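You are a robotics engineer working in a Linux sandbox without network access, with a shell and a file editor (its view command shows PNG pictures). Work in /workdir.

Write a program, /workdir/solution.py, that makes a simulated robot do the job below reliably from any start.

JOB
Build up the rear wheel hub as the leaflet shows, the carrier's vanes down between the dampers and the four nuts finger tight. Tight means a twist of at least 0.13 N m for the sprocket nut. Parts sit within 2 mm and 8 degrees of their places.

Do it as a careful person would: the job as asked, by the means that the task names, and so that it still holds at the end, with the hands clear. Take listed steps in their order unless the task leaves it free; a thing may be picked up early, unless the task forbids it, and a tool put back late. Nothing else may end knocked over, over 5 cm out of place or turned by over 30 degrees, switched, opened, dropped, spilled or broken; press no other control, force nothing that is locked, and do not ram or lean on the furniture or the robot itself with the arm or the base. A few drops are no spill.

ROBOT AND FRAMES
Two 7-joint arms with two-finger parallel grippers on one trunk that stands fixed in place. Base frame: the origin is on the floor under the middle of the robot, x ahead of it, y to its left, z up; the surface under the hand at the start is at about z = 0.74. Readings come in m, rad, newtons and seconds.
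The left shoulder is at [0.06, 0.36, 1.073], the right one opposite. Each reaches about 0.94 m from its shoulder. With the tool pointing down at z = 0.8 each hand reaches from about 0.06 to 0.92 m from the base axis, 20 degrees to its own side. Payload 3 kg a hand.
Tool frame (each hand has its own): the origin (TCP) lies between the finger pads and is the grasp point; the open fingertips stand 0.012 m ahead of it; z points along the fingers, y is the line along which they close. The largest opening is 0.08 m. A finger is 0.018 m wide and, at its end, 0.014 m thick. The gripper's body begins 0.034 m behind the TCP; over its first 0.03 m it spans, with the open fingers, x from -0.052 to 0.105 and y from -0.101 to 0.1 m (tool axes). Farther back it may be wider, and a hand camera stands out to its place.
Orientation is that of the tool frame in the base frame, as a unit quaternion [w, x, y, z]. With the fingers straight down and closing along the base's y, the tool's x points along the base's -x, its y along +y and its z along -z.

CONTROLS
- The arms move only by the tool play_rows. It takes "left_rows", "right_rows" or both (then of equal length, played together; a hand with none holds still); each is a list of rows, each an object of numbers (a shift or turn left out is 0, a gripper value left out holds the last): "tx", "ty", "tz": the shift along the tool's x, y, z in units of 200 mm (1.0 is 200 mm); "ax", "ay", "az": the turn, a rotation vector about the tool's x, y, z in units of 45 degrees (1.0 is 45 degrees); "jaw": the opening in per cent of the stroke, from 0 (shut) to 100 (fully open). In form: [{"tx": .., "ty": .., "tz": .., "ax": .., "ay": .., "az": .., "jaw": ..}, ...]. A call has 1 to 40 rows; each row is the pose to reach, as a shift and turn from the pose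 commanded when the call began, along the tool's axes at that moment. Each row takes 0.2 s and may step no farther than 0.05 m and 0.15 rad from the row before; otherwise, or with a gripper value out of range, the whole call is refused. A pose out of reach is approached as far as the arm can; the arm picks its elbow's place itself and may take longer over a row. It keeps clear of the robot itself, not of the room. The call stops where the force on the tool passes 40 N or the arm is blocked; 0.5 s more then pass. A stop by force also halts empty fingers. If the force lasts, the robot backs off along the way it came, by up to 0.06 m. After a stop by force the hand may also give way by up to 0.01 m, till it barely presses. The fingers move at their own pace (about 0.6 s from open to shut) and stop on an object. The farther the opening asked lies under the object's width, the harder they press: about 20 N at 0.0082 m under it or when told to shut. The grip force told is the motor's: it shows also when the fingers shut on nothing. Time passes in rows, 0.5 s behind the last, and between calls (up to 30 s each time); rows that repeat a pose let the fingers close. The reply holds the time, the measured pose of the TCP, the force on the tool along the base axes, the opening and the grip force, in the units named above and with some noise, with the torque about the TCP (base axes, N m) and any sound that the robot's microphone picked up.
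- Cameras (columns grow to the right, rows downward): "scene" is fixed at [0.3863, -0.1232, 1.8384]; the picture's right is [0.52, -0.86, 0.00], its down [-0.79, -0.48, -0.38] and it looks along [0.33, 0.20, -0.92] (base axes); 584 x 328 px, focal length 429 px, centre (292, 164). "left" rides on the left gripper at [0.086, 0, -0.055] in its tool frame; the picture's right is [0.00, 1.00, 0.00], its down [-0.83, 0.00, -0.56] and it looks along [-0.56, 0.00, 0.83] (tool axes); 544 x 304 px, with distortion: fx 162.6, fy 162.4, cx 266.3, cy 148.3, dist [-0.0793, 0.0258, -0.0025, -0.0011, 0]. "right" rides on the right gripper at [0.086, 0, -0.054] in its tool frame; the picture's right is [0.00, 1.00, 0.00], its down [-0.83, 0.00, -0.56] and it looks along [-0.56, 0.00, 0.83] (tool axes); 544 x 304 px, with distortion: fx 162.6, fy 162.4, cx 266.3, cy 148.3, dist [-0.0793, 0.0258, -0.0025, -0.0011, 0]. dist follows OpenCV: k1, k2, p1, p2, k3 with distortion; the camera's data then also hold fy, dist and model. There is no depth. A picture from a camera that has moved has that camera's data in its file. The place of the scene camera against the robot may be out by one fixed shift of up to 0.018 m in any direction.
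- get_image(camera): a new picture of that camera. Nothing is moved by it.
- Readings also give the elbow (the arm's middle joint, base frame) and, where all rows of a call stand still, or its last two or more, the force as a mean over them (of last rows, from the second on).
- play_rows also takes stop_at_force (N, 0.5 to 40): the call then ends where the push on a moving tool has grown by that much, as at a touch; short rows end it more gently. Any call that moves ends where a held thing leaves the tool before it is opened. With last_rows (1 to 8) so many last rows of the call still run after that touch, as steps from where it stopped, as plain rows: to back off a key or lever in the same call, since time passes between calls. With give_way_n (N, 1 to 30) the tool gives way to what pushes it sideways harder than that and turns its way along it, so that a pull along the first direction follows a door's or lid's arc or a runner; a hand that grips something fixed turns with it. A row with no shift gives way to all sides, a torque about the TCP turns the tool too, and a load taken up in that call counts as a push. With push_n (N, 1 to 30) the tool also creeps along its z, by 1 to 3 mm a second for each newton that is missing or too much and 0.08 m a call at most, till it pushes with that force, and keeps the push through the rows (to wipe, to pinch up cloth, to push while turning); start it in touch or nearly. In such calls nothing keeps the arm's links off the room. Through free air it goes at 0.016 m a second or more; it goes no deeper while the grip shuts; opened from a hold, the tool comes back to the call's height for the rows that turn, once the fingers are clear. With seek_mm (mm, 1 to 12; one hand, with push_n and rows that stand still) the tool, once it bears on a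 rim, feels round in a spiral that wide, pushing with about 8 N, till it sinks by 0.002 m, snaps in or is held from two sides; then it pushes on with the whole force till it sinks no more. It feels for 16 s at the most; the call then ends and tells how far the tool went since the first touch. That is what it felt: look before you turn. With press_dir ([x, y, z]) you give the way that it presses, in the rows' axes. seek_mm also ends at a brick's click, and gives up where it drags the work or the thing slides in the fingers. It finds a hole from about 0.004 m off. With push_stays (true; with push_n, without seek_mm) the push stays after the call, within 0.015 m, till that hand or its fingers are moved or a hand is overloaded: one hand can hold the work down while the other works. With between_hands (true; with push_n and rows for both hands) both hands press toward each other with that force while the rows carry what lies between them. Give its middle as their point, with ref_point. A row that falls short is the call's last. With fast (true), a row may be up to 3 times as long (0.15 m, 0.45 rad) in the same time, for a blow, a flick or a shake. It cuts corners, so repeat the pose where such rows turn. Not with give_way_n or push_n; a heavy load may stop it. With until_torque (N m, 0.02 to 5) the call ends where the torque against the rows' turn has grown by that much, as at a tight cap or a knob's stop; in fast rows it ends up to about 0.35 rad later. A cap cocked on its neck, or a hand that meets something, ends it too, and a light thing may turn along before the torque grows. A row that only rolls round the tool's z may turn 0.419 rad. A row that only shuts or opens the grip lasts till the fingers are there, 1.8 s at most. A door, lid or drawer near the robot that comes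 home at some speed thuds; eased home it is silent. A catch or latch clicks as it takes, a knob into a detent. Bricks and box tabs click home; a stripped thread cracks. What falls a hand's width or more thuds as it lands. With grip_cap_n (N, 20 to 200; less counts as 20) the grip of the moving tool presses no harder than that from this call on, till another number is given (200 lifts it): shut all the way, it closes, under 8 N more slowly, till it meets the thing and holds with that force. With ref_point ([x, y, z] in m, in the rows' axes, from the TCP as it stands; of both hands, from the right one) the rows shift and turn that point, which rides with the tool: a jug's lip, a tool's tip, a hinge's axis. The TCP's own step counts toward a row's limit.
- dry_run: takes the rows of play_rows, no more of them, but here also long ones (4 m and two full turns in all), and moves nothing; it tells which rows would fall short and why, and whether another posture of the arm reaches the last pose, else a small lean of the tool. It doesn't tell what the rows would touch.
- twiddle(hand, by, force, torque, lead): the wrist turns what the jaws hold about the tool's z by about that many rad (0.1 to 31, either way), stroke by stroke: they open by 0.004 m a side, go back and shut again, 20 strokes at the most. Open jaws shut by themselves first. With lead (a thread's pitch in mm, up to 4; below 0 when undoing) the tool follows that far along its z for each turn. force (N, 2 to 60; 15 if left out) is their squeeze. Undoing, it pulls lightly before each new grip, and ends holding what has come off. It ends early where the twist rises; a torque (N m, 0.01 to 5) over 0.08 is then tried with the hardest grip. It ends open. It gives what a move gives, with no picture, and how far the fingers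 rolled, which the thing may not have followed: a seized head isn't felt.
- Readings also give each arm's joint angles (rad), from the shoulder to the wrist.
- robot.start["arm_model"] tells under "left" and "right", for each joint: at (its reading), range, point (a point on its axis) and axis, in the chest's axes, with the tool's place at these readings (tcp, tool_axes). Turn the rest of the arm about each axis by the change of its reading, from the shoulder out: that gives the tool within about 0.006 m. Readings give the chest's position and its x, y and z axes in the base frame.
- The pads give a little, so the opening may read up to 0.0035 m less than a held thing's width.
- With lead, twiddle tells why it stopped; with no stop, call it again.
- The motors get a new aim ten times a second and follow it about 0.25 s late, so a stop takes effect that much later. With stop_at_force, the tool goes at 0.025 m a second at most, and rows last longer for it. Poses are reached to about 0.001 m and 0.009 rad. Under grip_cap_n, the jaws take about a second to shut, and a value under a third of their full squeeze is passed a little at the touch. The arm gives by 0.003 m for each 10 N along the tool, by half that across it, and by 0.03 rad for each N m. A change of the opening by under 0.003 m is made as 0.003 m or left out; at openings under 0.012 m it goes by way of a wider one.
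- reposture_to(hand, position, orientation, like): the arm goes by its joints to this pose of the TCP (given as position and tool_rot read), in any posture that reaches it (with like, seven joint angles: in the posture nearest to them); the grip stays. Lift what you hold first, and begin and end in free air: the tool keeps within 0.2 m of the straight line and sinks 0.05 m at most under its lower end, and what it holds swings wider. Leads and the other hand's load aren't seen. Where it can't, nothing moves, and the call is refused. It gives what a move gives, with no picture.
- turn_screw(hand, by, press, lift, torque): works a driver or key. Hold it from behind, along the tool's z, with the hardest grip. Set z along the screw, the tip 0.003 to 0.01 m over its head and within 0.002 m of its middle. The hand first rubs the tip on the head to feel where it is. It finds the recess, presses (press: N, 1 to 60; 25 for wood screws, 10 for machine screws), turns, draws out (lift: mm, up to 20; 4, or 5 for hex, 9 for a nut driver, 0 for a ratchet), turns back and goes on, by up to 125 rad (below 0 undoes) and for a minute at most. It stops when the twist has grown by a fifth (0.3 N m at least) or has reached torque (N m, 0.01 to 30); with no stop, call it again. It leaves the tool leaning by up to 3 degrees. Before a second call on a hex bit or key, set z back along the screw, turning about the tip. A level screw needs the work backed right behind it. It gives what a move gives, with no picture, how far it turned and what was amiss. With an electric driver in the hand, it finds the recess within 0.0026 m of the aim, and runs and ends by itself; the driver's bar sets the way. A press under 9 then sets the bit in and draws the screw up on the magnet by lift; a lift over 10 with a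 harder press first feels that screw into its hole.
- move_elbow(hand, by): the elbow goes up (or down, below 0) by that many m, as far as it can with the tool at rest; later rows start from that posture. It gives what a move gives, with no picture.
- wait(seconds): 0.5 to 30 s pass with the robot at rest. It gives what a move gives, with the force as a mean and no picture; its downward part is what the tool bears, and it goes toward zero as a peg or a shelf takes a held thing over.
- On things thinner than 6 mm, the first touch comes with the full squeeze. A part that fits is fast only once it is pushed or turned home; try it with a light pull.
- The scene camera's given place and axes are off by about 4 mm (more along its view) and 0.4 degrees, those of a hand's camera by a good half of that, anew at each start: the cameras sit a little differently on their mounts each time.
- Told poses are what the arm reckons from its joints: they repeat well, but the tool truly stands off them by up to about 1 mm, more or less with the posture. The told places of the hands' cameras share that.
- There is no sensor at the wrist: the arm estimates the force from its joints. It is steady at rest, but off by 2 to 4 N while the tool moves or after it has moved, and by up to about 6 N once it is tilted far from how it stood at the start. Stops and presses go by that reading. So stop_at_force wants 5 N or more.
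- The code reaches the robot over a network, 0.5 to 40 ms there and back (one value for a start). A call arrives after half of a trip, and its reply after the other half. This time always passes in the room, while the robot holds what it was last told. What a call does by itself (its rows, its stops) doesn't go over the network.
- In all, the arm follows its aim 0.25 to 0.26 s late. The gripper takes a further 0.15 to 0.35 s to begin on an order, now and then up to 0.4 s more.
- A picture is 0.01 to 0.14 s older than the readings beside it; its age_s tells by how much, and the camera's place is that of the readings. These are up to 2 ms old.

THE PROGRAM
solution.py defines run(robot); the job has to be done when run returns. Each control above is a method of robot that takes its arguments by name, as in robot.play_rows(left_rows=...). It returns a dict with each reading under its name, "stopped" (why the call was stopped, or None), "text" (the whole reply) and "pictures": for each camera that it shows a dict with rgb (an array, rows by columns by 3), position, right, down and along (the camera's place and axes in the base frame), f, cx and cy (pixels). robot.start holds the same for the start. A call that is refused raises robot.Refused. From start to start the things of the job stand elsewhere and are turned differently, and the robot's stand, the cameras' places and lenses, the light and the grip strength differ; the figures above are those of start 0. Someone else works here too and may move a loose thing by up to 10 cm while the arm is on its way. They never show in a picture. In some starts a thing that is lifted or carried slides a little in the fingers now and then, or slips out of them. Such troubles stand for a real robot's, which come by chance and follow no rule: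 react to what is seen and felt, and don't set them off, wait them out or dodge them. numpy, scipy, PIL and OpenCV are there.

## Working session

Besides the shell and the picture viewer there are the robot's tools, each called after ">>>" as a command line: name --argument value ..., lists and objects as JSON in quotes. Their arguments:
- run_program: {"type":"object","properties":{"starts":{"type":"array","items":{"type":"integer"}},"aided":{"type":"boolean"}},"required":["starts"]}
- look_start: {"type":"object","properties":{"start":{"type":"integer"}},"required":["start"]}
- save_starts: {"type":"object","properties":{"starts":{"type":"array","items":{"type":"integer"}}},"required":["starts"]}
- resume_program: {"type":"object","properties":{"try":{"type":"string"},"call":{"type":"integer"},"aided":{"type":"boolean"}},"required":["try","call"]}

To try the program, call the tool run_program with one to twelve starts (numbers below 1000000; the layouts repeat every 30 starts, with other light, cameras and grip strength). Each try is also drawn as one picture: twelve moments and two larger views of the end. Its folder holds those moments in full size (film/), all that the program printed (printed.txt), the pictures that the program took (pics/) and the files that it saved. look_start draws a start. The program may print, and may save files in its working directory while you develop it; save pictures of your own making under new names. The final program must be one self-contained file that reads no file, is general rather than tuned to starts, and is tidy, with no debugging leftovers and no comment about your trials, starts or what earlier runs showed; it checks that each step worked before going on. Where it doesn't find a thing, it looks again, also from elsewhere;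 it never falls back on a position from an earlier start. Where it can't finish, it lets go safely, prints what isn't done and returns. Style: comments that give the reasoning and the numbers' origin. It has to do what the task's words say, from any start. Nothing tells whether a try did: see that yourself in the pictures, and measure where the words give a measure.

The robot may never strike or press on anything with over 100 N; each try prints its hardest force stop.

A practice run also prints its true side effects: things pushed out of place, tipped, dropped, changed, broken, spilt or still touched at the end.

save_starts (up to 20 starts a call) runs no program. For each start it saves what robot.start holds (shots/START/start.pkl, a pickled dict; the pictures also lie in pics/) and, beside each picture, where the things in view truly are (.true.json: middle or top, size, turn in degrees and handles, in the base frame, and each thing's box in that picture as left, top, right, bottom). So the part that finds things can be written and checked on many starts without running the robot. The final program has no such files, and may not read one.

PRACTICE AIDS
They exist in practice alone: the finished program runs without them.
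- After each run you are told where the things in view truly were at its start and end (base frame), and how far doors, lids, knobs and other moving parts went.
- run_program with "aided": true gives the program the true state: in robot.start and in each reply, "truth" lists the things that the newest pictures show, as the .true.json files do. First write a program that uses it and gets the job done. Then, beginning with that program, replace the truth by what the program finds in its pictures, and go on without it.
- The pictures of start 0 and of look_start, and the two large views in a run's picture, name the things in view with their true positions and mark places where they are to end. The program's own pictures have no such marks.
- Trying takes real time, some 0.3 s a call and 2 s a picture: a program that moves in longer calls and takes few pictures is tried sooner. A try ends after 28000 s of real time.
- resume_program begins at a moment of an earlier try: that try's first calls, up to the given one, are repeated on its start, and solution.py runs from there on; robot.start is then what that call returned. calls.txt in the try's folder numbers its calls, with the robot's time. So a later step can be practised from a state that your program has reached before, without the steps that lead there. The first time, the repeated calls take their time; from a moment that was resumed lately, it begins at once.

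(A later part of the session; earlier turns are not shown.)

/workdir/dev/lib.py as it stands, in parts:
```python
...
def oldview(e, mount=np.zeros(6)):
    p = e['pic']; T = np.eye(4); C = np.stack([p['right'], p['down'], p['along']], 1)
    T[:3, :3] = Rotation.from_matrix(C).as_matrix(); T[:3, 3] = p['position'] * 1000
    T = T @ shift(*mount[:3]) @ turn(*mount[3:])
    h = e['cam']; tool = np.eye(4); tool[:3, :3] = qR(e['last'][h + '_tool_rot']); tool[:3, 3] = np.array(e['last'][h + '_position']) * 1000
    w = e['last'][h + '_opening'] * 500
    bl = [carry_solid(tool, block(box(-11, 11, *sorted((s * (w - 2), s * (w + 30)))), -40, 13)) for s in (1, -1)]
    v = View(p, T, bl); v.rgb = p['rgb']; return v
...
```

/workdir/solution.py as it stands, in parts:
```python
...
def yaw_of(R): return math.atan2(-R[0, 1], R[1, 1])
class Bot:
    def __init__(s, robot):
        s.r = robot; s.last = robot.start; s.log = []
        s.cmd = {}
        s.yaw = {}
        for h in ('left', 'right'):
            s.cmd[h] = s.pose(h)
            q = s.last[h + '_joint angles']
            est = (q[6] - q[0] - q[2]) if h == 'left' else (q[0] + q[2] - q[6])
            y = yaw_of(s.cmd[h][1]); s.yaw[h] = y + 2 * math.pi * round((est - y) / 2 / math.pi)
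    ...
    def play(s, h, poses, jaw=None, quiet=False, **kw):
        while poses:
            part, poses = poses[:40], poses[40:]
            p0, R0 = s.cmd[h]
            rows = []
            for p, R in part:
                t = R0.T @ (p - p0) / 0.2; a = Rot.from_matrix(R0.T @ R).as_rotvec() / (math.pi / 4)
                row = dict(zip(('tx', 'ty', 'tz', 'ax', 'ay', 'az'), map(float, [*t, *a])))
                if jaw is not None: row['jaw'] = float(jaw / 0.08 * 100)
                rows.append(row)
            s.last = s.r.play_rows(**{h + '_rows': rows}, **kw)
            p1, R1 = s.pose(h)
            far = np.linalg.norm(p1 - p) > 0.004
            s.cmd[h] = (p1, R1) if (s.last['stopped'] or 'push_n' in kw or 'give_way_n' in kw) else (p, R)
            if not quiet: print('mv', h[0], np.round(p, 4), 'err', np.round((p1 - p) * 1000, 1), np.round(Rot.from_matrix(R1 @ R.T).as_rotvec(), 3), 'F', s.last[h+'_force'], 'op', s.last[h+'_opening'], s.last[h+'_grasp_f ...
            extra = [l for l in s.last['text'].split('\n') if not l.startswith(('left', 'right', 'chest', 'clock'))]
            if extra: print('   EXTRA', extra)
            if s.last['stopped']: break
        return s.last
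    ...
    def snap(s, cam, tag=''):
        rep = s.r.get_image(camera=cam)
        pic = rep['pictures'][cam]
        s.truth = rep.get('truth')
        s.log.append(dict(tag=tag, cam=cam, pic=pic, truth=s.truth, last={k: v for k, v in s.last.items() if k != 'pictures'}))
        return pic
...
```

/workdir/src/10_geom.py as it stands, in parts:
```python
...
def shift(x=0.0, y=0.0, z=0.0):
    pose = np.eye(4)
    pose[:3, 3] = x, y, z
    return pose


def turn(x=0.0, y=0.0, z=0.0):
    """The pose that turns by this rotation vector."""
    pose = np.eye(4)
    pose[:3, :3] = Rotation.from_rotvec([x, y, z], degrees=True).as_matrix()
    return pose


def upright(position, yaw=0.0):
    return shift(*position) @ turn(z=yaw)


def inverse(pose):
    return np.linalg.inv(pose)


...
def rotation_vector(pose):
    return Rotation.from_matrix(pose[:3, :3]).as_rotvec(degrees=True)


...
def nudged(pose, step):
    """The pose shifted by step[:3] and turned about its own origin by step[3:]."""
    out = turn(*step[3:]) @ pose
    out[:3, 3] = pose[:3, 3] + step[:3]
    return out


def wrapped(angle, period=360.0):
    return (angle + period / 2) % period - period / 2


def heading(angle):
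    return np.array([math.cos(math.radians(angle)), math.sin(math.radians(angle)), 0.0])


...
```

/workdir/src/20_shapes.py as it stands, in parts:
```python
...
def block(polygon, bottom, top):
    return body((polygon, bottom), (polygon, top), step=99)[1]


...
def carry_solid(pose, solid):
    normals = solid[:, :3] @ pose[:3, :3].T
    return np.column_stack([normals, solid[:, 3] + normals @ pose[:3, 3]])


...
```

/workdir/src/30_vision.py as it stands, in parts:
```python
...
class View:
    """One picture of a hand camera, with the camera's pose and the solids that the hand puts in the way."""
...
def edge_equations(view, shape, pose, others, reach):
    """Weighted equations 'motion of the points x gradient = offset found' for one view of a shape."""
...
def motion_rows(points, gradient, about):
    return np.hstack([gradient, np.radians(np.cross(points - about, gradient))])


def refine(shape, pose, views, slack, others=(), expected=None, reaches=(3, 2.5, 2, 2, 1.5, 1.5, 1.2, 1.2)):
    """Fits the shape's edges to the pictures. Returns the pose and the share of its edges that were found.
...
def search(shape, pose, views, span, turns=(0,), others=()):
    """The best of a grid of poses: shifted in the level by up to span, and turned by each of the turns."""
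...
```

View /workdir/tmp/a.png

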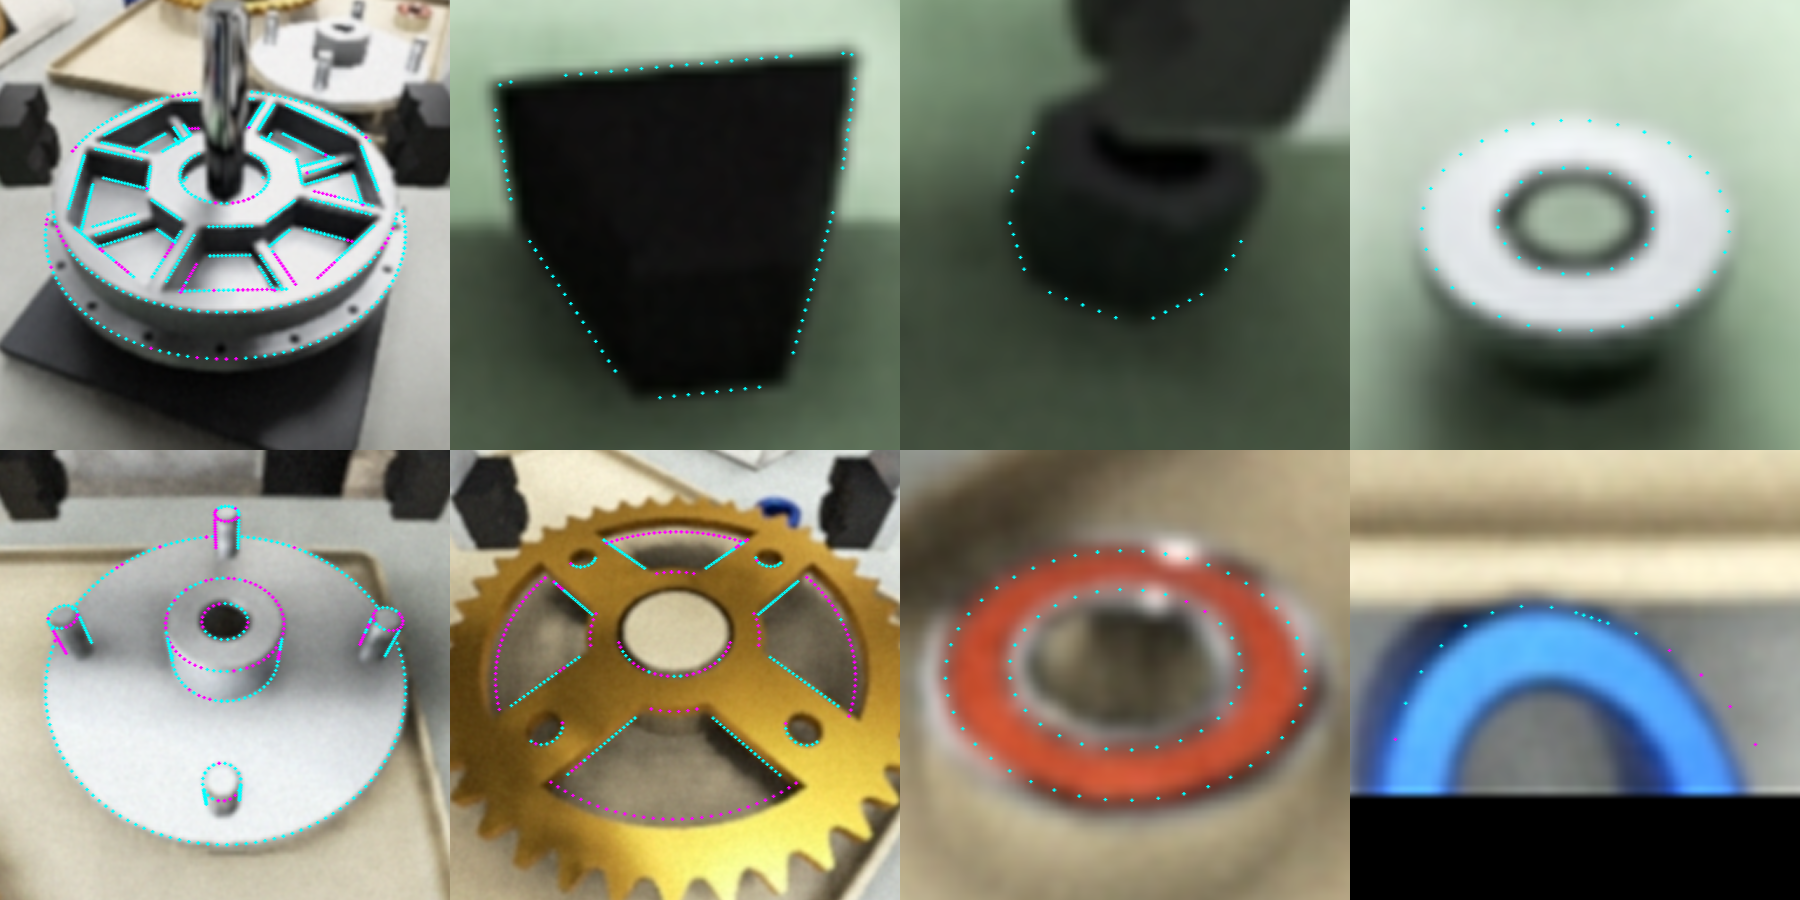

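```bash
cd /workdir; cat > src/40_arm.py <<'E'


# ---------------------------------------------------------------- arms

DOWN = np.diag([-1.0, 1.0, -1.0, 1.0])      # fingers down, closing along y, camera on the robot's side
TIP = 12.0          # the fingertips stand this far ahead of the TCP
STROKE = 80.0


def tool_at(position, yaw, tilt=0.0):
    """A tool pose. The tilt is about the closing line and swings the fingers away from the camera's side."""
    return upright(position, yaw) @ turn(y=-tilt) @ DOWN


def tool_yaw(pose):
    return math.degrees(math.atan2(-pose[0, 1], pose[1, 1]))


class Arm:
    """One arm with its gripper and its camera."""

    def __init__(self, robot, side):
        self.robot, self.side = robot, side
        self.sign = 1 if side == 'left' else -1
        self.shoulder = np.array([60.0, 360.0 * self.sign, 1073.0])
        self.read(robot.start)
        self.aim, self.aim_doubt = self.tool.copy(), 1.0
        self.told_mount = inverse(self.tool) @ self.camera_pose(robot.start['pictures'][side])
        self.mount = self.told_mount.copy()

    def read(self, reply):
        value = lambda name: np.array(reply[f'{self.side}_{name}'], float)
        self.tool = shift(*1000 * value('position'))
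        self.tool[:3, :3] = Rotation.from_quat(np.roll(value('tool_rot'), -1)).as_matrix()
        self.force, self.opening = value('force'), 1000 * float(value('opening'))
        self.joints = np.degrees(value('joint angles'))
        self.reply = reply

    @staticmethod
    def camera_pose(picture):
        pose = shift(*1000 * np.array(picture['position']))
        axes = np.column_stack([picture['right'], picture['down'], picture['along']])
        pose[:3, :3] = Rotation.from_matrix(axes).as_matrix()
        return pose

    def look(self):
        picture = self.robot.get_image(camera=self.side)['pictures'][self.side]
        tool = self.camera_pose(picture) @ inverse(self.told_mount)     # its axes are told more finely than the tool's
        tool[:3, 3] = self.tool[:3, 3]
        half = self.opening / 2
        fingers = [block(box(-11, 11, half - 2, half + 30), -40, TIP + 1), block(box(-11, 11, -half - 30, 2 - half), -40, TIP + 1)]
        view = View(picture, tool @ self.mount, [carry_solid(tool, finger) for finger in fingers])
        view.tool = tool
        return view

    def bearing_to(self, position):
        return math.degrees(math.atan2(position[1] - self.shoulder[1], position[0] - self.shoulder[0]))

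    def roll(self, pose):
        """How far the last joint would be from the middle of its range (which spans 164 degrees either way)."""
        return wrapped(tool_yaw(pose) - self.bearing_to(pose[:3, 3]) + 45 * self.sign)

    def stretch(self, pose):
        """Distance from shoulder to wrist, which lies 207 behind the TCP and 88 to the side. The arm is straight at 719."""
        arm = pose[:3, 3] - 207 * pose[:3, 2] - self.shoulder
        along = arm @ pose[:3, 2]
        return math.hypot(along, math.sqrt(arm @ arm - along ** 2) - 88)

    def play(self, poses, jaw=None, **options):
        """One call through these poses. Returns why it was stopped, or None."""
        rows = []
        for pose in poses:
            step = inverse(self.aim) @ pose
            row = dict(zip(('tx', 'ty', 'tz', 'ax', 'ay', 'az'), map(float, [*step[:3, 3] / 200, *rotation_vector(step) / 45])))
            rows.append(row if jaw is None else {**row, 'jaw': float(np.clip(100 * jaw / STROKE, 0, 100))})
        self.read(self.robot.play_rows(**{self.side + '_rows': rows}, **options))
        self.aim_doubt += (0.003 * np.linalg.norm(poses[-1][:3, 3] - self.aim[:3, 3])) ** 2 + 0.01
        self.aim = poses[-1].copy()
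        if self.reply['stopped'] or 'push_n' in options or 'give_way_n' in options:
            self.lose_aim()
        return self.reply['stopped']

    def lose_aim(self):
        """After a stop or a press the commanded pose is only known to be near the measured one."""
        self.aim, self.aim_doubt = self.tool.copy(), 1.0

    def correct_aim(self):
        """Rows count from the commanded pose, which isn't told. In free air the tool stands within
        about 0.5 of it, so the reading corrects the running estimate."""
        miss = np.r_[self.tool[:3, 3] - self.aim[:3, 3], rotation_vector(self.tool @ inverse(self.aim))]
        gain = 1.0 if np.linalg.norm(miss[:3]) > 5 else self.aim_doubt / (self.aim_doubt + 0.25)
        self.aim, self.aim_doubt = nudged(self.aim, gain * miss), self.aim_doubt * (1 - gain)

    def path(self, start, target, pace):
        """Poses on the straight way to the target, with the wrist turning the way round that its range allows."""
        first, last = tool_yaw(start), tool_yaw(target)
        spin = wrapped(last - first)
        if abs(spin) > 20:
            whole = self.roll(target) - self.roll(start) + self.bearing_to(target[:3, 3]) - self.bearing_to(start[:3, 3])
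            spin += 360 * round((whole - spin) / 360)
        leaning = turn(z=-first) @ start
        swing = rotation_vector(turn(z=-last) @ target @ inverse(leaning))
        way = target[:3, 3] - start[:3, 3]
        count = max(1, math.ceil(np.linalg.norm(way) / pace), math.ceil(math.hypot(spin, *swing) / 8))
        poses = []
        for share in np.arange(1, count + 1) / count:
            poses.append(turn(z=first + share * spin) @ turn(*share * swing) @ leaning)
            poses[-1][:3, 3] = start[:3, 3] + share * way
        return poses

    def go(self, *targets, pace=40.0, rest=1, jaw=None, free=True, **options):
        """Moves through the targets, at pace mm a row. free: nothing is touched at the end."""
        poses = [self.aim]
        for target in targets:
            poses += self.path(poses[-1], target, pace)
        poses = poses[1:] + [poses[-1]] * rest
        while poses:
            count = 1      # a rotation vector tells turns of under 180 degrees only
            while count < min(40, len(poses)) and np.linalg.norm(rotation_vector(inverse(self.aim) @ poses[count])) < 165:
                count += 1
            stopped = self.play(poses[:count], jaw, **options)
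            if stopped:
                return stopped
            poses = poses[count:]
        if free and rest:
            self.correct_aim()
        return None

    def home_in(self, target, within=0.3, tries=5):
        """The joints move in steps of about a millimetre at the tool, so it takes some tries to stand right on a pose."""
        for _ in range(tries):
            miss = np.r_[target[:3, 3] - self.tool[:3, 3], rotation_vector(target @ inverse(self.tool))]
            if np.linalg.norm(miss[:2]) < within and abs(miss[2]) < 1 and np.linalg.norm(miss[3:]) < 0.5:
                return
            self.go(nudged(self.aim, miss), rest=0)

    def rise(self, height, **options):
        return self.go(shift(z=height) @ self.aim, **options)

    def set_jaw(self, opening, **options):
        return self.play([self.aim], opening, **options)

    def press(self, force, seconds, **options):
        """Creeps along the fingers till the tool pushes with this force."""
        return self.play([self.aim] * round(seconds / 0.2), push_n=force, **options)


def fit_mount(arm, views, hub):
    """Finds how the camera truly sits on the hand, from views of the hub all round. Returns the hub's pose."""
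    stiffness = np.diag(1 / np.array([20, 20, 20, 1, 1, 10, 2, 2, 2, 0.3, 0.3, 0.3]) ** 2)
    moved = np.zeros(12)
    for reach in (4, 4, 3, 3, 2, 2, 1.5, 1.5, 1.2, 1.2):
        normal, pull = stiffness.copy(), -stiffness @ moved
        for view in views:
            points, gradient, offset, _ = edge_equations(view, HUB, hub, (), reach)
            camera = -motion_rows(points, gradient, view.pose[:3, 3]) @ np.kron(np.eye(2), view.tool[:3, :3])
            rows = np.hstack([motion_rows(points, gradient, hub[:3, 3]), camera])
            normal += rows.T @ rows
            pull += rows.T @ offset
        step = np.linalg.solve(normal, pull)
        moved += step
        hub, arm.mount = nudged(hub, step[:6]), nudged(arm.mount, step[6:])
        for view in views:
            view.pose = view.tool @ arm.mount
    return hub
E
cat > exp/dev.py <<'E'


# ======== development helpers
import pickle, os
LOG = []
_look, _play = Arm.look, Arm.play
def fmt(T): return '%s yaw %.2f lean %s' % (np.round(T[:3, 3], 2), yaw_of(T), np.round(np.degrees(T[:2, 2]), 2))
def look(self, tag=''):
    v = _look(self)
    LOG.append(dict(tag=tag, side=self.side, pose=v.pose.copy(), tool=v.tool.copy(), blinds=v.blinds, lens=v.lens, dist=v.distortion, image=v.image.round().astype(np.uint8), opening=self.opening))
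    v.index = len(LOG) - 1
    return v
def play(self, poses, jaw=None, **o):
    s = _play(self, poses, jaw, **o)
    r = self.reply
    extra = [l for l in r['text'].split('\n') if not l.startswith(('left', 'right', 'chest', 'clock', 'stopped in'))]
    print('  %s t%.1f n%d' % (self.side[0], r['clock'], len(poses)), np.round(self.tool[:3, 3], 1), 'y%.1f' % tool_yaw(self.tool), 'err', np.round(self.tool[:3, 3] - poses[-1][:3, 3], 1), np.round(rotation_vector(self.tool @ inverse(poses[-1])), 1), 'F', self.force, 'op %.1f/%.0f' % (self.opening, r[self.side + '_grasp_force']), o or '', (s or '')[:110], extra or '')
    return s
Arm.look, Arm.play = look, play
def keep(name, obj): pickle.dump(obj, open(name + '.pkl', 'wb'))
def fetch(run, name): return pickle.load(open('/workdir/runs/%s/%s.pkl' % (run, name), 'rb'))
def truth(robot, side, name):
    return [t for t in robot.get_image(camera=side).get('truth', []) if name in t['name']]
def run(robot):
    try:
        body_(robot)
    finally:
        keep('log', LOG)
E
cat >> dev/lib.py <<'E'
def logview(e):
    v = View.__new__(View); v.pose, v.blinds, v.lens, v.distortion, v.image, v.tool = e['pose'].copy(), e['blinds'], e['lens'], e['dist'], e['image'].astype(np.float32), e['tool']
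    return v
def getlog(run): return pickle.load(open(glob.glob('/workdir/runs/%s*/log.pkl' % run)[0], 'rb'))
E
cat > build.sh <<'E'
#!/bin/bash
# build.sh [exp file]: solution.py = src (+ dev helpers + experiment)
cd /workdir
if [ -z "$1" ]; then cat src/*.py > solution.py; else cat src/*.py exp/dev.py "$1" > solution.py; fi
python -m py_compile solution.py && wc -l solution.py
E
chmod +x build.sh
cat > exp/e1.py <<'E'
def calib(a, hub):
    views = []
    phi = a.bearing_to(hub[:3, 3])
    for d in (90, 0, -90, -180):
        a.go(tool_at(hub[:3, 3] + 85 * UP, phi + a.sign * d), jaw=80, rest=2)
        views.append(a.look('cal'))
    hub = search(HUB, hub, views, 6, range(-4, 5, 2))
    hub = fit_mount(a, views, hub)
    print('mount', np.round(a.mount[:3, 3] - a.told_mount[:3, 3], 2), np.round(rotation_vector(a.mount @ inverse(a.told_mount)), 3), fmt(hub))
    for v in views:
        T, q = refine(HUB, hub, [v], (10, 10, 10, 1, 1, 10)); print('   single', fmt(T), round(q, 2))
    p = hub[:3, 3] - 62 * heading(phi)
    a.go(tool_at(p + 85 * UP, phi), tool_at(p + 20 * UP, phi), jaw=0)
    for f in (5, 5, 10, 20):
        a.press(f, 1.6)
    a.rise(70, jaw=80)
    return hub
def body_(robot):
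    L, R = Arm(robot, 'left'), Arm(robot, 'right')
    hub = upright((680, 63, 807), 1)
    L.rise(20)
    hl = calib(L, hub)
    L.go(tool_at((650, 400, 950), 0))
    hr = calib(R, hub)
    keep('state', dict(ml=L.mount, mr=R.mount, hl=hl, hr=hr, tl=L.told_mount, tr=R.told_mount))
    for name, p, back, up in (('carrier', (676, -152, 768), 30, 70), ('sprocket', (805, -284, 770), 30, 70), ('bearing', (635, -308, 758), -40, 45)):
        for yaw in (-80, 0, 90, 180)[::1 if name == 'sprocket' else -1]:
            R.go(tool_at(np.array(p) + (back if name == 'bearing' else 0) * -heading(yaw) + up * UP, yaw), rest=2)
            R.look(name)
    R.rise(50)
    for yaw, tilt in ((0, 15), (60, 0)):
        R.go(tool_at((860, -300, 830), yaw, tilt), rest=2); R.look('collar')
    R.go(tool_at((680, -200, 900), 0))
E
./build.sh exp/e1.py
```

```text
632 solution.py
```

>>> resume_program --try "008_start0" --call 130

```text
start 0: the program crashed; ended at 160 s after 0 calls; force stops 0; side effects: none; picture: runs/010_start0/film.png
truly, at the start (base frame, m): rear wheel hub middle [0.833, 0.059, 0.803], turned -89.0 degrees; wheel bearing middle [0.635, -0.308, 0.751], turned -4.0 degrees; rubber damper middle [0.627, 0.447, 0.756], turned 0.0 degrees; rubber damper middle [0.627, 0.379, 0.756], turned -6.0 degrees; rubber damper middle [0.627, 0.311, 0.756], turned 7.0 degrees; rubber damper middle [0.627, 0.243, 0.756], turned -2.0 degrees; rubber damper middle [0.695, 0.447, 0.756], turned 0.0 degrees; rubber damper middle [0.695, 0.379, 0.756], turned -6.0 degrees; rubber damper middle [0.695, 0.311, 0.756], turned 7.0 degrees; rubber damper middle [0.695, 0.243, 0.756], turned -2.0 degrees; sprocket carrier middle [0.676, -0.152, 0.767], turned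 -90.0 degrees; gold sprocket middle [0.805, -0.284, 0.767], turned -90.0 degrees; steel washer middle [0.825, 0.435, 0.753], turned -90.0 degrees; steel washer middle [0.825, 0.375, 0.753], turned -90.0 degrees; steel washer middle [0.825, 0.315, 0.753], turned -90.0 degrees; steel washer middle [0.825, 0.255, 0.753], turned -90.0 degrees
truly, at the end (base frame, m): rear wheel hub middle [0.68, 0.063, 0.803], turned -89.0 degrees; wheel bearing middle [0.635, -0.308, 0.751], turned -4.0 degrees; rubber damper middle [0.627, 0.447, 0.756], turned 0.0 degrees; rubber damper middle [0.627, 0.379, 0.756], turned -6.0 degrees; rubber damper middle [0.627, 0.311, 0.756], turned 7.0 degrees; rubber damper middle [0.627, 0.243, 0.756], turned -2.0 degrees; rubber damper middle [0.695, 0.447, 0.756], turned 0.0 degrees; rubber damper middle [0.695, 0.379, 0.756], turned -6.0 degrees; rubber damper middle [0.695, 0.311, 0.756], turned 7.0 degrees; rubber damper middle [0.695, 0.243, 0.756], turned -2.0 degrees; sprocket carrier middle [0.676, -0.152, 0.767], turned -90.0 degrees; gold sprocket middle [0.805, -0.284, 0.767], turned -90.0 degrees; steel washer middle [0.825, 0.435, 0.753], turned -90.0 degrees; steel washer middle [0.825, 0.375, 0.753], turned -90.0 degrees; steel washer middle [0.825, 0.315, 0.753], turned -90.0 degrees; steel washer middle [0.825, 0.255, 0.753], turned -90.0 degrees
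Traceback (most recent call last):
  File "solution.py", line 597, in run
    body_(robot)
    ~~~~~^^^^^^^
  File "solution.py", line 618, in body_
    L, R = Arm(robot, 'left'), Arm(robot, 'right')
           ~~~^^^^^^^^^^^^^^^
  File "solution.py", line 434, in __init__
    self.told_mount = inverse(self.tool) @ self.camera_pose(robot.start['pictures'][side])
                                                            ~~~~~~~~~~~~~~~~~~~~~~~^^^^^^
KeyError: 'left'
```

```bash
cd /workdir; python - <<'E'
s=open('exp/dev.py').read()
s=s.replace("def run(robot):\n    try:","def run(robot):\n    for side in ('left', 'right'):\n        if side not in robot.start.get('pictures', {}):\n            robot.start.setdefault('pictures', {})[side] = robot.get_image(camera=side)['pictures'][side]\n    try:")
open('exp/dev.py','w').write(s)
E
./build.sh exp/e1.py
```

```text
635 solution.py
```

>>> resume_program --try "008_start0" --call 130

```text
start 0: the program ran to its end; ended at 274 s after 64 calls; force stops 0; side effects: none; picture: runs/011_start0/film.png
truly, at the start (base frame, m): rear wheel hub middle [0.833, 0.059, 0.803], turned -89.0 degrees; wheel bearing middle [0.635, -0.308, 0.751], turned -4.0 degrees; rubber damper middle [0.627, 0.447, 0.756], turned 0.0 degrees; rubber damper middle [0.627, 0.379, 0.756], turned -6.0 degrees; rubber damper middle [0.627, 0.311, 0.756], turned 7.0 degrees; rubber damper middle [0.627, 0.243, 0.756], turned -2.0 degrees; rubber damper middle [0.695, 0.447, 0.756], turned 0.0 degrees; rubber damper middle [0.695, 0.379, 0.756], turned -6.0 degrees; rubber damper middle [0.695, 0.311, 0.756], turned 7.0 degrees; rubber damper middle [0.695, 0.243, 0.756], turned -2.0 degrees; sprocket carrier middle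 [0.676, -0.152, 0.767], turned -90.0 degrees; gold sprocket middle [0.805, -0.284, 0.767], turned -90.0 degrees; steel washer middle [0.825, 0.435, 0.753], turned -90.0 degrees; steel washer middle [0.825, 0.375, 0.753], turned -90.0 degrees; steel washer middle [0.825, 0.315, 0.753], turned -90.0 degrees; steel washer middle [0.825, 0.255, 0.753], turned -90.0 degrees
truly, at the end (base frame, m): rear wheel hub middle [0.68, 0.063, 0.803], turned -89.0 degrees; wheel bearing middle [0.635, -0.308, 0.751], turned -4.0 degrees; rubber damper middle [0.627, 0.447, 0.756], turned 0.0 degrees; rubber damper middle [0.627, 0.379, 0.756], turned -6.0 degrees; rubber damper middle [0.627, 0.311, 0.756], turned 7.0 degrees; rubber damper middle [0.627, 0.243, 0.756], turned -2.0 degrees; rubber damper middle [0.695, 0.447, 0.756], turned 0.0 degrees; rubber damper middle [0.695, 0.379, 0.756], turned -6.0 degrees; rubber damper middle [0.695, 0.311, 0.756], turned 7.0 degrees; rubber damper middle [0.695, 0.243, 0.756], turned -2.0 degrees; sprocket carrier middle [0.676, -0.152, 0.767], turned -90.0 degrees; gold sprocket middle [0.805, -0.284, 0.767], turned -90.0 degrees; steel washer middle [0.825, 0.435, 0.753], turned -90.0 degrees; steel washer middle [0.825, 0.375, 0.753], turned -90.0 degrees; steel washer middle [0.825, 0.315, 0.753], turned -90.0 degrees; steel washer middle [0.825, 0.255, 0.753], turned -90.0 degrees
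[629.5  26.5 829.7] y34.3 err [ 0.  -0.3  0.7] [ 0.  -0.1 -0. ] F [-0.7 -1.6  0.7] op 0.0/16   
  r t218.4 n8 [629.3  26.4 822.9] y34.3 err [-0.2 -0.3 -6.4] [ 0.  -0.1 -0. ] F [-0.1 -0.6  3.6] op 0.0/16 {'push_n': 5}  
  r t220.5 n8 [629.5  26.3 819.7] y34.3 err [ 0.2 -0.1 -3.2] [-0. -0.  0.] F [ 1.3 -0.9  3.9] op 0.0/16 {'push_n': 5}  
  r t222.6 n8 [629.5  26.3 819.3] y34.3 err [ 0.   0.  -0.4] [-0. -0.  0.] F [-1.  -3.   9.7] op 0.0/16 {'push_n': 10}  
  r t224.8 n8 [629.5  26.3 819.3] y34.3 err [0. 0. 0.] [-0. -0.  0.] F [-4.9 -5.8 19.2] op 0.0/15 {'push_n': 20}  
  r t225.9 n3 [629.5  26.1 881.5] y34.2 err [ 0.  -0.2 -7.8] [-0.   0.1 -0.1] F [ 0.4 -1.9  0.3] op 79.9/0   
  r t230.6 n21 [ 676.8 -151.7  837.6] y-180.0 err [ 0.8  0.3 -0.4] [ 0.1 -0.2  0. ] F [-1.4  0.   0. ] op 79.9/0   
  r t234.0 n14 [ 676.1 -151.8  837.9] y90.0 err [ 0.1  0.2 -0.1] [-0.1  0.1 -0. ] F [-0.1 -0.7 -0.1] op 79.9/0   
  r t237.3 n14 [ 676.  -152.3  838.2] y0.1 err [ 0.  -0.3  0.2] [-0.1  0.   0.1] F [-1.  -0.1  0.6] op 79.9/0   
  r t240.5 n13 [ 675.9 -151.9  837.8] y-79.7 err [-0.1  0.1 -0.2] [0.2 0.3 0.3] F [ 1.1 -1.5  1.8] op 79.9/0   
  r t242.5 n7 [ 804.9 -283.8  839.9] y-80.0 err [-0.1  0.2 -0.1] [ 0.1  0.2 -0. ] F [-1.4 -1.3  0.7] op 79.9/0   
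  r t245.7 n13 [ 804.9 -284.   840. ] y-0.1 err [-0.1  0.   0. ] [-0.1 -0.3 -0.1] F [-1.7 -1.4  1.9] op 79.9/0   
  r t249.0 n14 [ 805.1 -283.7  840. ] y89.8 err [0.1 0.3 0. ] [-0.2  0.  -0.2] F [-1.  -2.1 -0.4] op 79.9/0   
  r t252.4 n14 [ 804.9 -284.1  839.8] y-179.9 err [-0.1 -0.1 -0.2] [-0.1  0.   0.1] F [-1.7 -1.9 -0.2] op 79.9/0   
  r t254.6 n8 [ 595.  -307.9  803.1] y-179.9 err [0.  0.1 0.1] [-0.1  0.   0.1] F [ 1.3 -1.2  0.7] op 79.9/0   
  r t257.9 n14 [ 635.6 -268.3  803.4] y89.9 err [ 0.6 -0.3  0.4] [ 0.1  0.1 -0.1] F [-1.6  1.   1.3] op 79.9/0   
  r t261.3 n14 [ 674.9 -308.2  803. ] y0.1 err [-0.1 -0.2  0. ] [ 0.3 -0.2  0.1] F [-1.   0.   1.5] op 79.9/0   
  r t264.5 n13 [ 642.2 -347.1  802.7] y-79.9 err [ 0.3  0.3 -0.3] [ 0.  -0.2  0.1] F [-0.4 -1.2  0.6] op 79.9/0   
  r t265.6 n3 [ 641.6 -347.4  853. ] y-79.9 err [-0.4 -0.1  0.1] [ 0.  -0.1  0.1] F [-0.2 -0.1 -0.3] op 79.9/0   
  r t268.8 n13 [ 860.2 -300.6  829.9] y-0.3 err [ 0.2 -0.6 -0.1] [-0.2 -0.1 -0.3] F [-1.3 -1.7 -0.7] op 79.9/0   
  r t271.3 n10 [ 859.5 -299.8  829.1] y59.9 err [-0.5  0.2 -0.9] [ 0.5  0.1 -0.1] F [ 0.5 -1.8  1.3] op 79.9/0   
  r t273.7 n9 [ 680.1 -199.9  900. ] y0.0 err [0.1 0.1 0. ] [-0.1  0.2  0. ] F [-0.5 -2.8 -0.2] op 79.9/0
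```

```bash
cd /workdir; cut -c1-220 runs/011_start0/printed.txt | head -60
```

```text
  l t161.4 n2 [682.8  62.  917.9] y0.3 err [-0.6  1.2  0.3] [-0.1 -0.   0.1] F [ 0.  -0.1 -0.9] op 79.4/0   
  l t164.1 n11 [679.9  63.6 891.8] y64.3 err [-0.1  0.6 -0.2] [ 0.1 -0.1 -0.1] F [-0.1 -0.7  0.7] op 79.4/0   
  l t167.5 n14 [680.1  63.1 892. ] y-25.7 err [0.1 0.1 0. ] [ 0.   0.1 -0.1] F [0.5 0.3 0.2] op 79.4/0   
  l t170.9 n14 [680.7  62.8 892.4] y-115.4 err [ 0.7 -0.2  0.4] [ 0.1 -0.1  0.2] F [ 0.6 -0.7  0.7] op 79.4/0   
  l t174.3 n14 [680.1  63.3 892. ] y154.5 err [0.1 0.3 0. ] [0.1 0.1 0.1] F [ 0.8  0.4 -0.5] op 79.4/0   
mount [-0.15  0.37 -0.15] [-0.078 -0.454  0.063] [679.13  62.27 809.98] yaw 1.05 lean [ 0.3  -0.08]
   single [679.27  62.46 809.76] yaw 0.81 lean [0.23 0.07] 0.74
   single [678.97  62.31 810.02] yaw 1.15 lean [ 0.29 -0.41] 0.83
   single [679.01  62.21 810.08] yaw 1.23 lean [0.25 0.  ] 0.77
   single [679.28  62.16 810.12] yaw 1.22 lean [ 0.2  -0.06] 0.73
  l t181.1 n21 [627.8  85.8 894.7] y-41.0 err [-0.4 -1.  -0. ] [0.  0.  0.3] F [-0.1 -0.8 -0.6] op 0.0/16   
  l t182.6 n5 [622.8  88.3 829.7] y-25.5 err [-0.4 -0.8 -0.3] [-0.  -0.1  0.1] F [ 1.5 -1.7  0.2] op 0.0/15   
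  l t184.8 n8 [623.1  88.7 818.6] y-25.5 err [  0.   -0.1 -11.3] [-0.  -0.1  0. ] F [-0.6  0.8  6.3] op 0.0/16 {'push_n': 5}  
  l t186.9 n8 [623.1  88.7 818.6] y-25.5 err [0. 0. 0.] [ 0. -0. -0.] F [-0.6  0.7  6.1] op 0.0/16 {'push_n': 5}  
  l t189.0 n8 [623.1  88.7 818.6] y-25.5 err [0. 0. 0.] [ 0. -0. -0.] F [-2.3  1.7 10.4] op 0.0/15 {'push_n': 10}  
  l t191.1 n8 [623.1  88.7 818.6] y-25.5 err [0. 0. 0.] [ 0. -0. -0.] F [-5.6  3.5 18.8] op 0.0/15 {'push_n': 20}  
  l t192.3 n3 [622.6  88.8 880.1] y-25.7 err [-0.5  0.1 -8.5] [ 0.3 -0.1 -0.1] F [ 1.2 -0.3 -0.8] op 79.9/0   
  l t194.8 n10 [650.1 401.2 946.9] y0.2 err [ 0.1  1.2 -3.1] [-0.3  0.2  0.2] F [-0.6 -0.9  0. ] op 79.9/0   
  r t198.1 n14 [680.8  63.6 892.1] y-55.7 err [0.8 0.6 0.1] [ 0.1 -0.1  0. ] F [ 0.4 -0.4  0. ] op 79.9/0   
  r t201.5 n14 [680.5  62.8 892. ] y34.0 err [ 0.5 -0.2  0. ] [-0.1  0.1 -0.3] F [-1.6 -1.1  1.5] op 79.9/0   
  r t204.9 n14 [680.2  62.8 892.1] y124.5 err [ 0.2 -0.2  0.1] [ 0.1 -0.1  0.2] F [ 0.6 -0.8 -0.6] op 79.9/0   
  r t208.3 n14 [680.3  63.2 892.1] y-145.6 err [0.3 0.2 0.1] [-0.2 -0.3  0.1] F [ 0.  -1.   0.8] op 79.9/0   
mount [ 0.23 -0.89  0.21] [0.091 0.24  0.022] [680.68  61.7  809.03] yaw 1.26 lean [0.41 0.79]
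   single [680.49  62.69 810.96] yaw 1.67 lean [-0.16 -0.6 ] 0.76
   single [679.98  63.4  810.51] yaw 1.74 lean [0.4  0.31] 0.68
   single [679.33  62.41 810.68] yaw 1.31 lean [-0.21  0.23] 0.7
   single [680.26  62.02 810.75] yaw 1.26 lean [-0.23 -0.49] 0.78
  r t214.7 n21 [633.9  29.8 894.2] y49.8 err [ 0.  -0.1  0.3] [ 0.   0.2 -0.2] F [ 0.1 -1.3  1.1] op 0.0/16   
  r t216.2 n5 [629.5  26.5 829.7] y34.3 err [ 0.  -0.3  0.7] [ 0.  -0.1 -0. ] F [-0.7 -1.6  0.7] op 0.0/16   
  r t218.4 n8 [629.3  26.4 822.9] y34.3 err [-0.2 -0.3 -6.4] [ 0.  -0.1 -0. ] F [-0.1 -0.6  3.6] op 0.0/16 {'push_n': 5}  
  r t220.5 n8 [629.5  26.3 819.7] y34.3 err [ 0.2 -0.1 -3.2] [-0. -0.  0.] F [ 1.3 -0.9  3.9] op 0.0/16 {'push_n': 5}  
  r t222.6 n8 [629.5  26.3 819.3] y34.3 err [ 0.   0.  -0.4] [-0. -0.  0.] F [-1.  -3.   9.7] op 0.0/16 {'push_n': 10}  
  r t224.8 n8 [629.5  26.3 819.3] y34.3 err [0. 0. 0.] [-0. -0.  0.] F [-4.9 -5.8 19.2] op 0.0/15 {'push_n': 20}  
  r t225.9 n3 [629.5  26.1 881.5] y34.2 err [ 0.  -0.2 -7.8] [-0.   0.1 -0.1] F [ 0.4 -1.9  0.3] op 79.9/0   
  r t230.6 n21 [ 676.8 -151.7  837.6] y-180.0 err [ 0.8  0.3 -0.4] [ 0.1 -0.2  0. ] F [-1.4  0.   0. ] op 79.9/0   
  r t234.0 n14 [ 676.1 -151.8  837.9] y90.0 err [ 0.1  0.2 -0.1] [-0.1  0.1 -0. ] F [-0.1 -0.7 -0.1] op 79.9/0   
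  r t237.3 n14 [ 676.  -152.3  838.2] y0.1 err [ 0.  -0.3  0.2] [-0.1  0.   0.1] F [-1.  -0.1  0.6] op 79.9/0   
  r t240.5 n13 [ 675.9 -151.9  837.8] y-79.7 err [-0.1  0.1 -0.2] [0.2 0.3 0.3] F [ 1.1 -1.5  1.8] op 79.9/0   
  r t242.5 n7 [ 804.9 -283.8  839.9] y-80.0 err [-0.1  0.2 -0.1] [ 0.1  0.2 -0. ] F [-1.4 -1.3  0.7] op 79.9/0   
  r t245.7 n13 [ 804.9 -284.   840. ] y-0.1 err [-0.1  0.   0. ] [-0.1 -0.3 -0.1] F [-1.7 -1.4  1.9] op 79.9/0   
  r t249.0 n14 [ 805.1 -283.7  840. ] y89.8 err [0.1 0.3 0. ] [-0.2  0.  -0.2] F [-1.  -2.1 -0.4] op 79.9/0   
  r t252.4 n14 [ 804.9 -284.1  839.8] y-179.9 err [-0.1 -0.1 -0.2] [-0.1  0.   0.1] F [-1.7 -1.9 -0.2] op 79.9/0   
  r t254.6 n8 [ 595.  -307.9  803.1] y-179.9 err [0.  0.1 0.1] [-0.1  0.   0.1] F [ 1.3 -1.2  0.7] op 79.9/0   
  r t257.9 n14 [ 635.6 -268.3  803.4] y89.9 err [ 0.6 -0.3  0.4] [ 0.1  0.1 -0.1] F [-1.6  1.   1.3] op 79.9/0   
  r t261.3 n14 [ 674.9 -308.2  803. ] y0.1 err [-0.1 -0.2  0. ] [ 0.3 -0.2  0.1] F [-1.   0.   1.5] op 79.9/0   
  r t264.5 n13 [ 642.2 -347.1  802.7] y-79.9 err [ 0.3  0.3 -0.3] [ 0.  -0.2  0.1] F [-0.4 -1.2  0.6] op 79.9/0   
  r t265.6 n3 [ 641.6 -347.4  853. ] y-79.9 err [-0.4 -0.1  0.1] [ 0.  -0.1  0.1] F [-0.2 -0.1 -0.3] op 79.9/0   
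  r t268.8 n13 [ 860.2 -300.6  829.9] y-0.3 err [ 0.2 -0.6 -0.1] [-0.2 -0.1 -0.3] F [-1.3 -1.7 -0.7] op 79.9/0   
  r t271.3 n10 [ 859.5 -299.8  829.1] y59.9 err [-0.5  0.2 -0.9] [ 0.5  0.1 -0.1] F [ 0.5 -1.8  1.3] op 79.9/0   
  r t273.7 n9 [ 680.1 -199.9  900. ] y0.0 err [0.1 0.1 0. ] [-0.1  0.2  0. ] F [-0.5 -2.8 -0.2] op 79.9/0   
```

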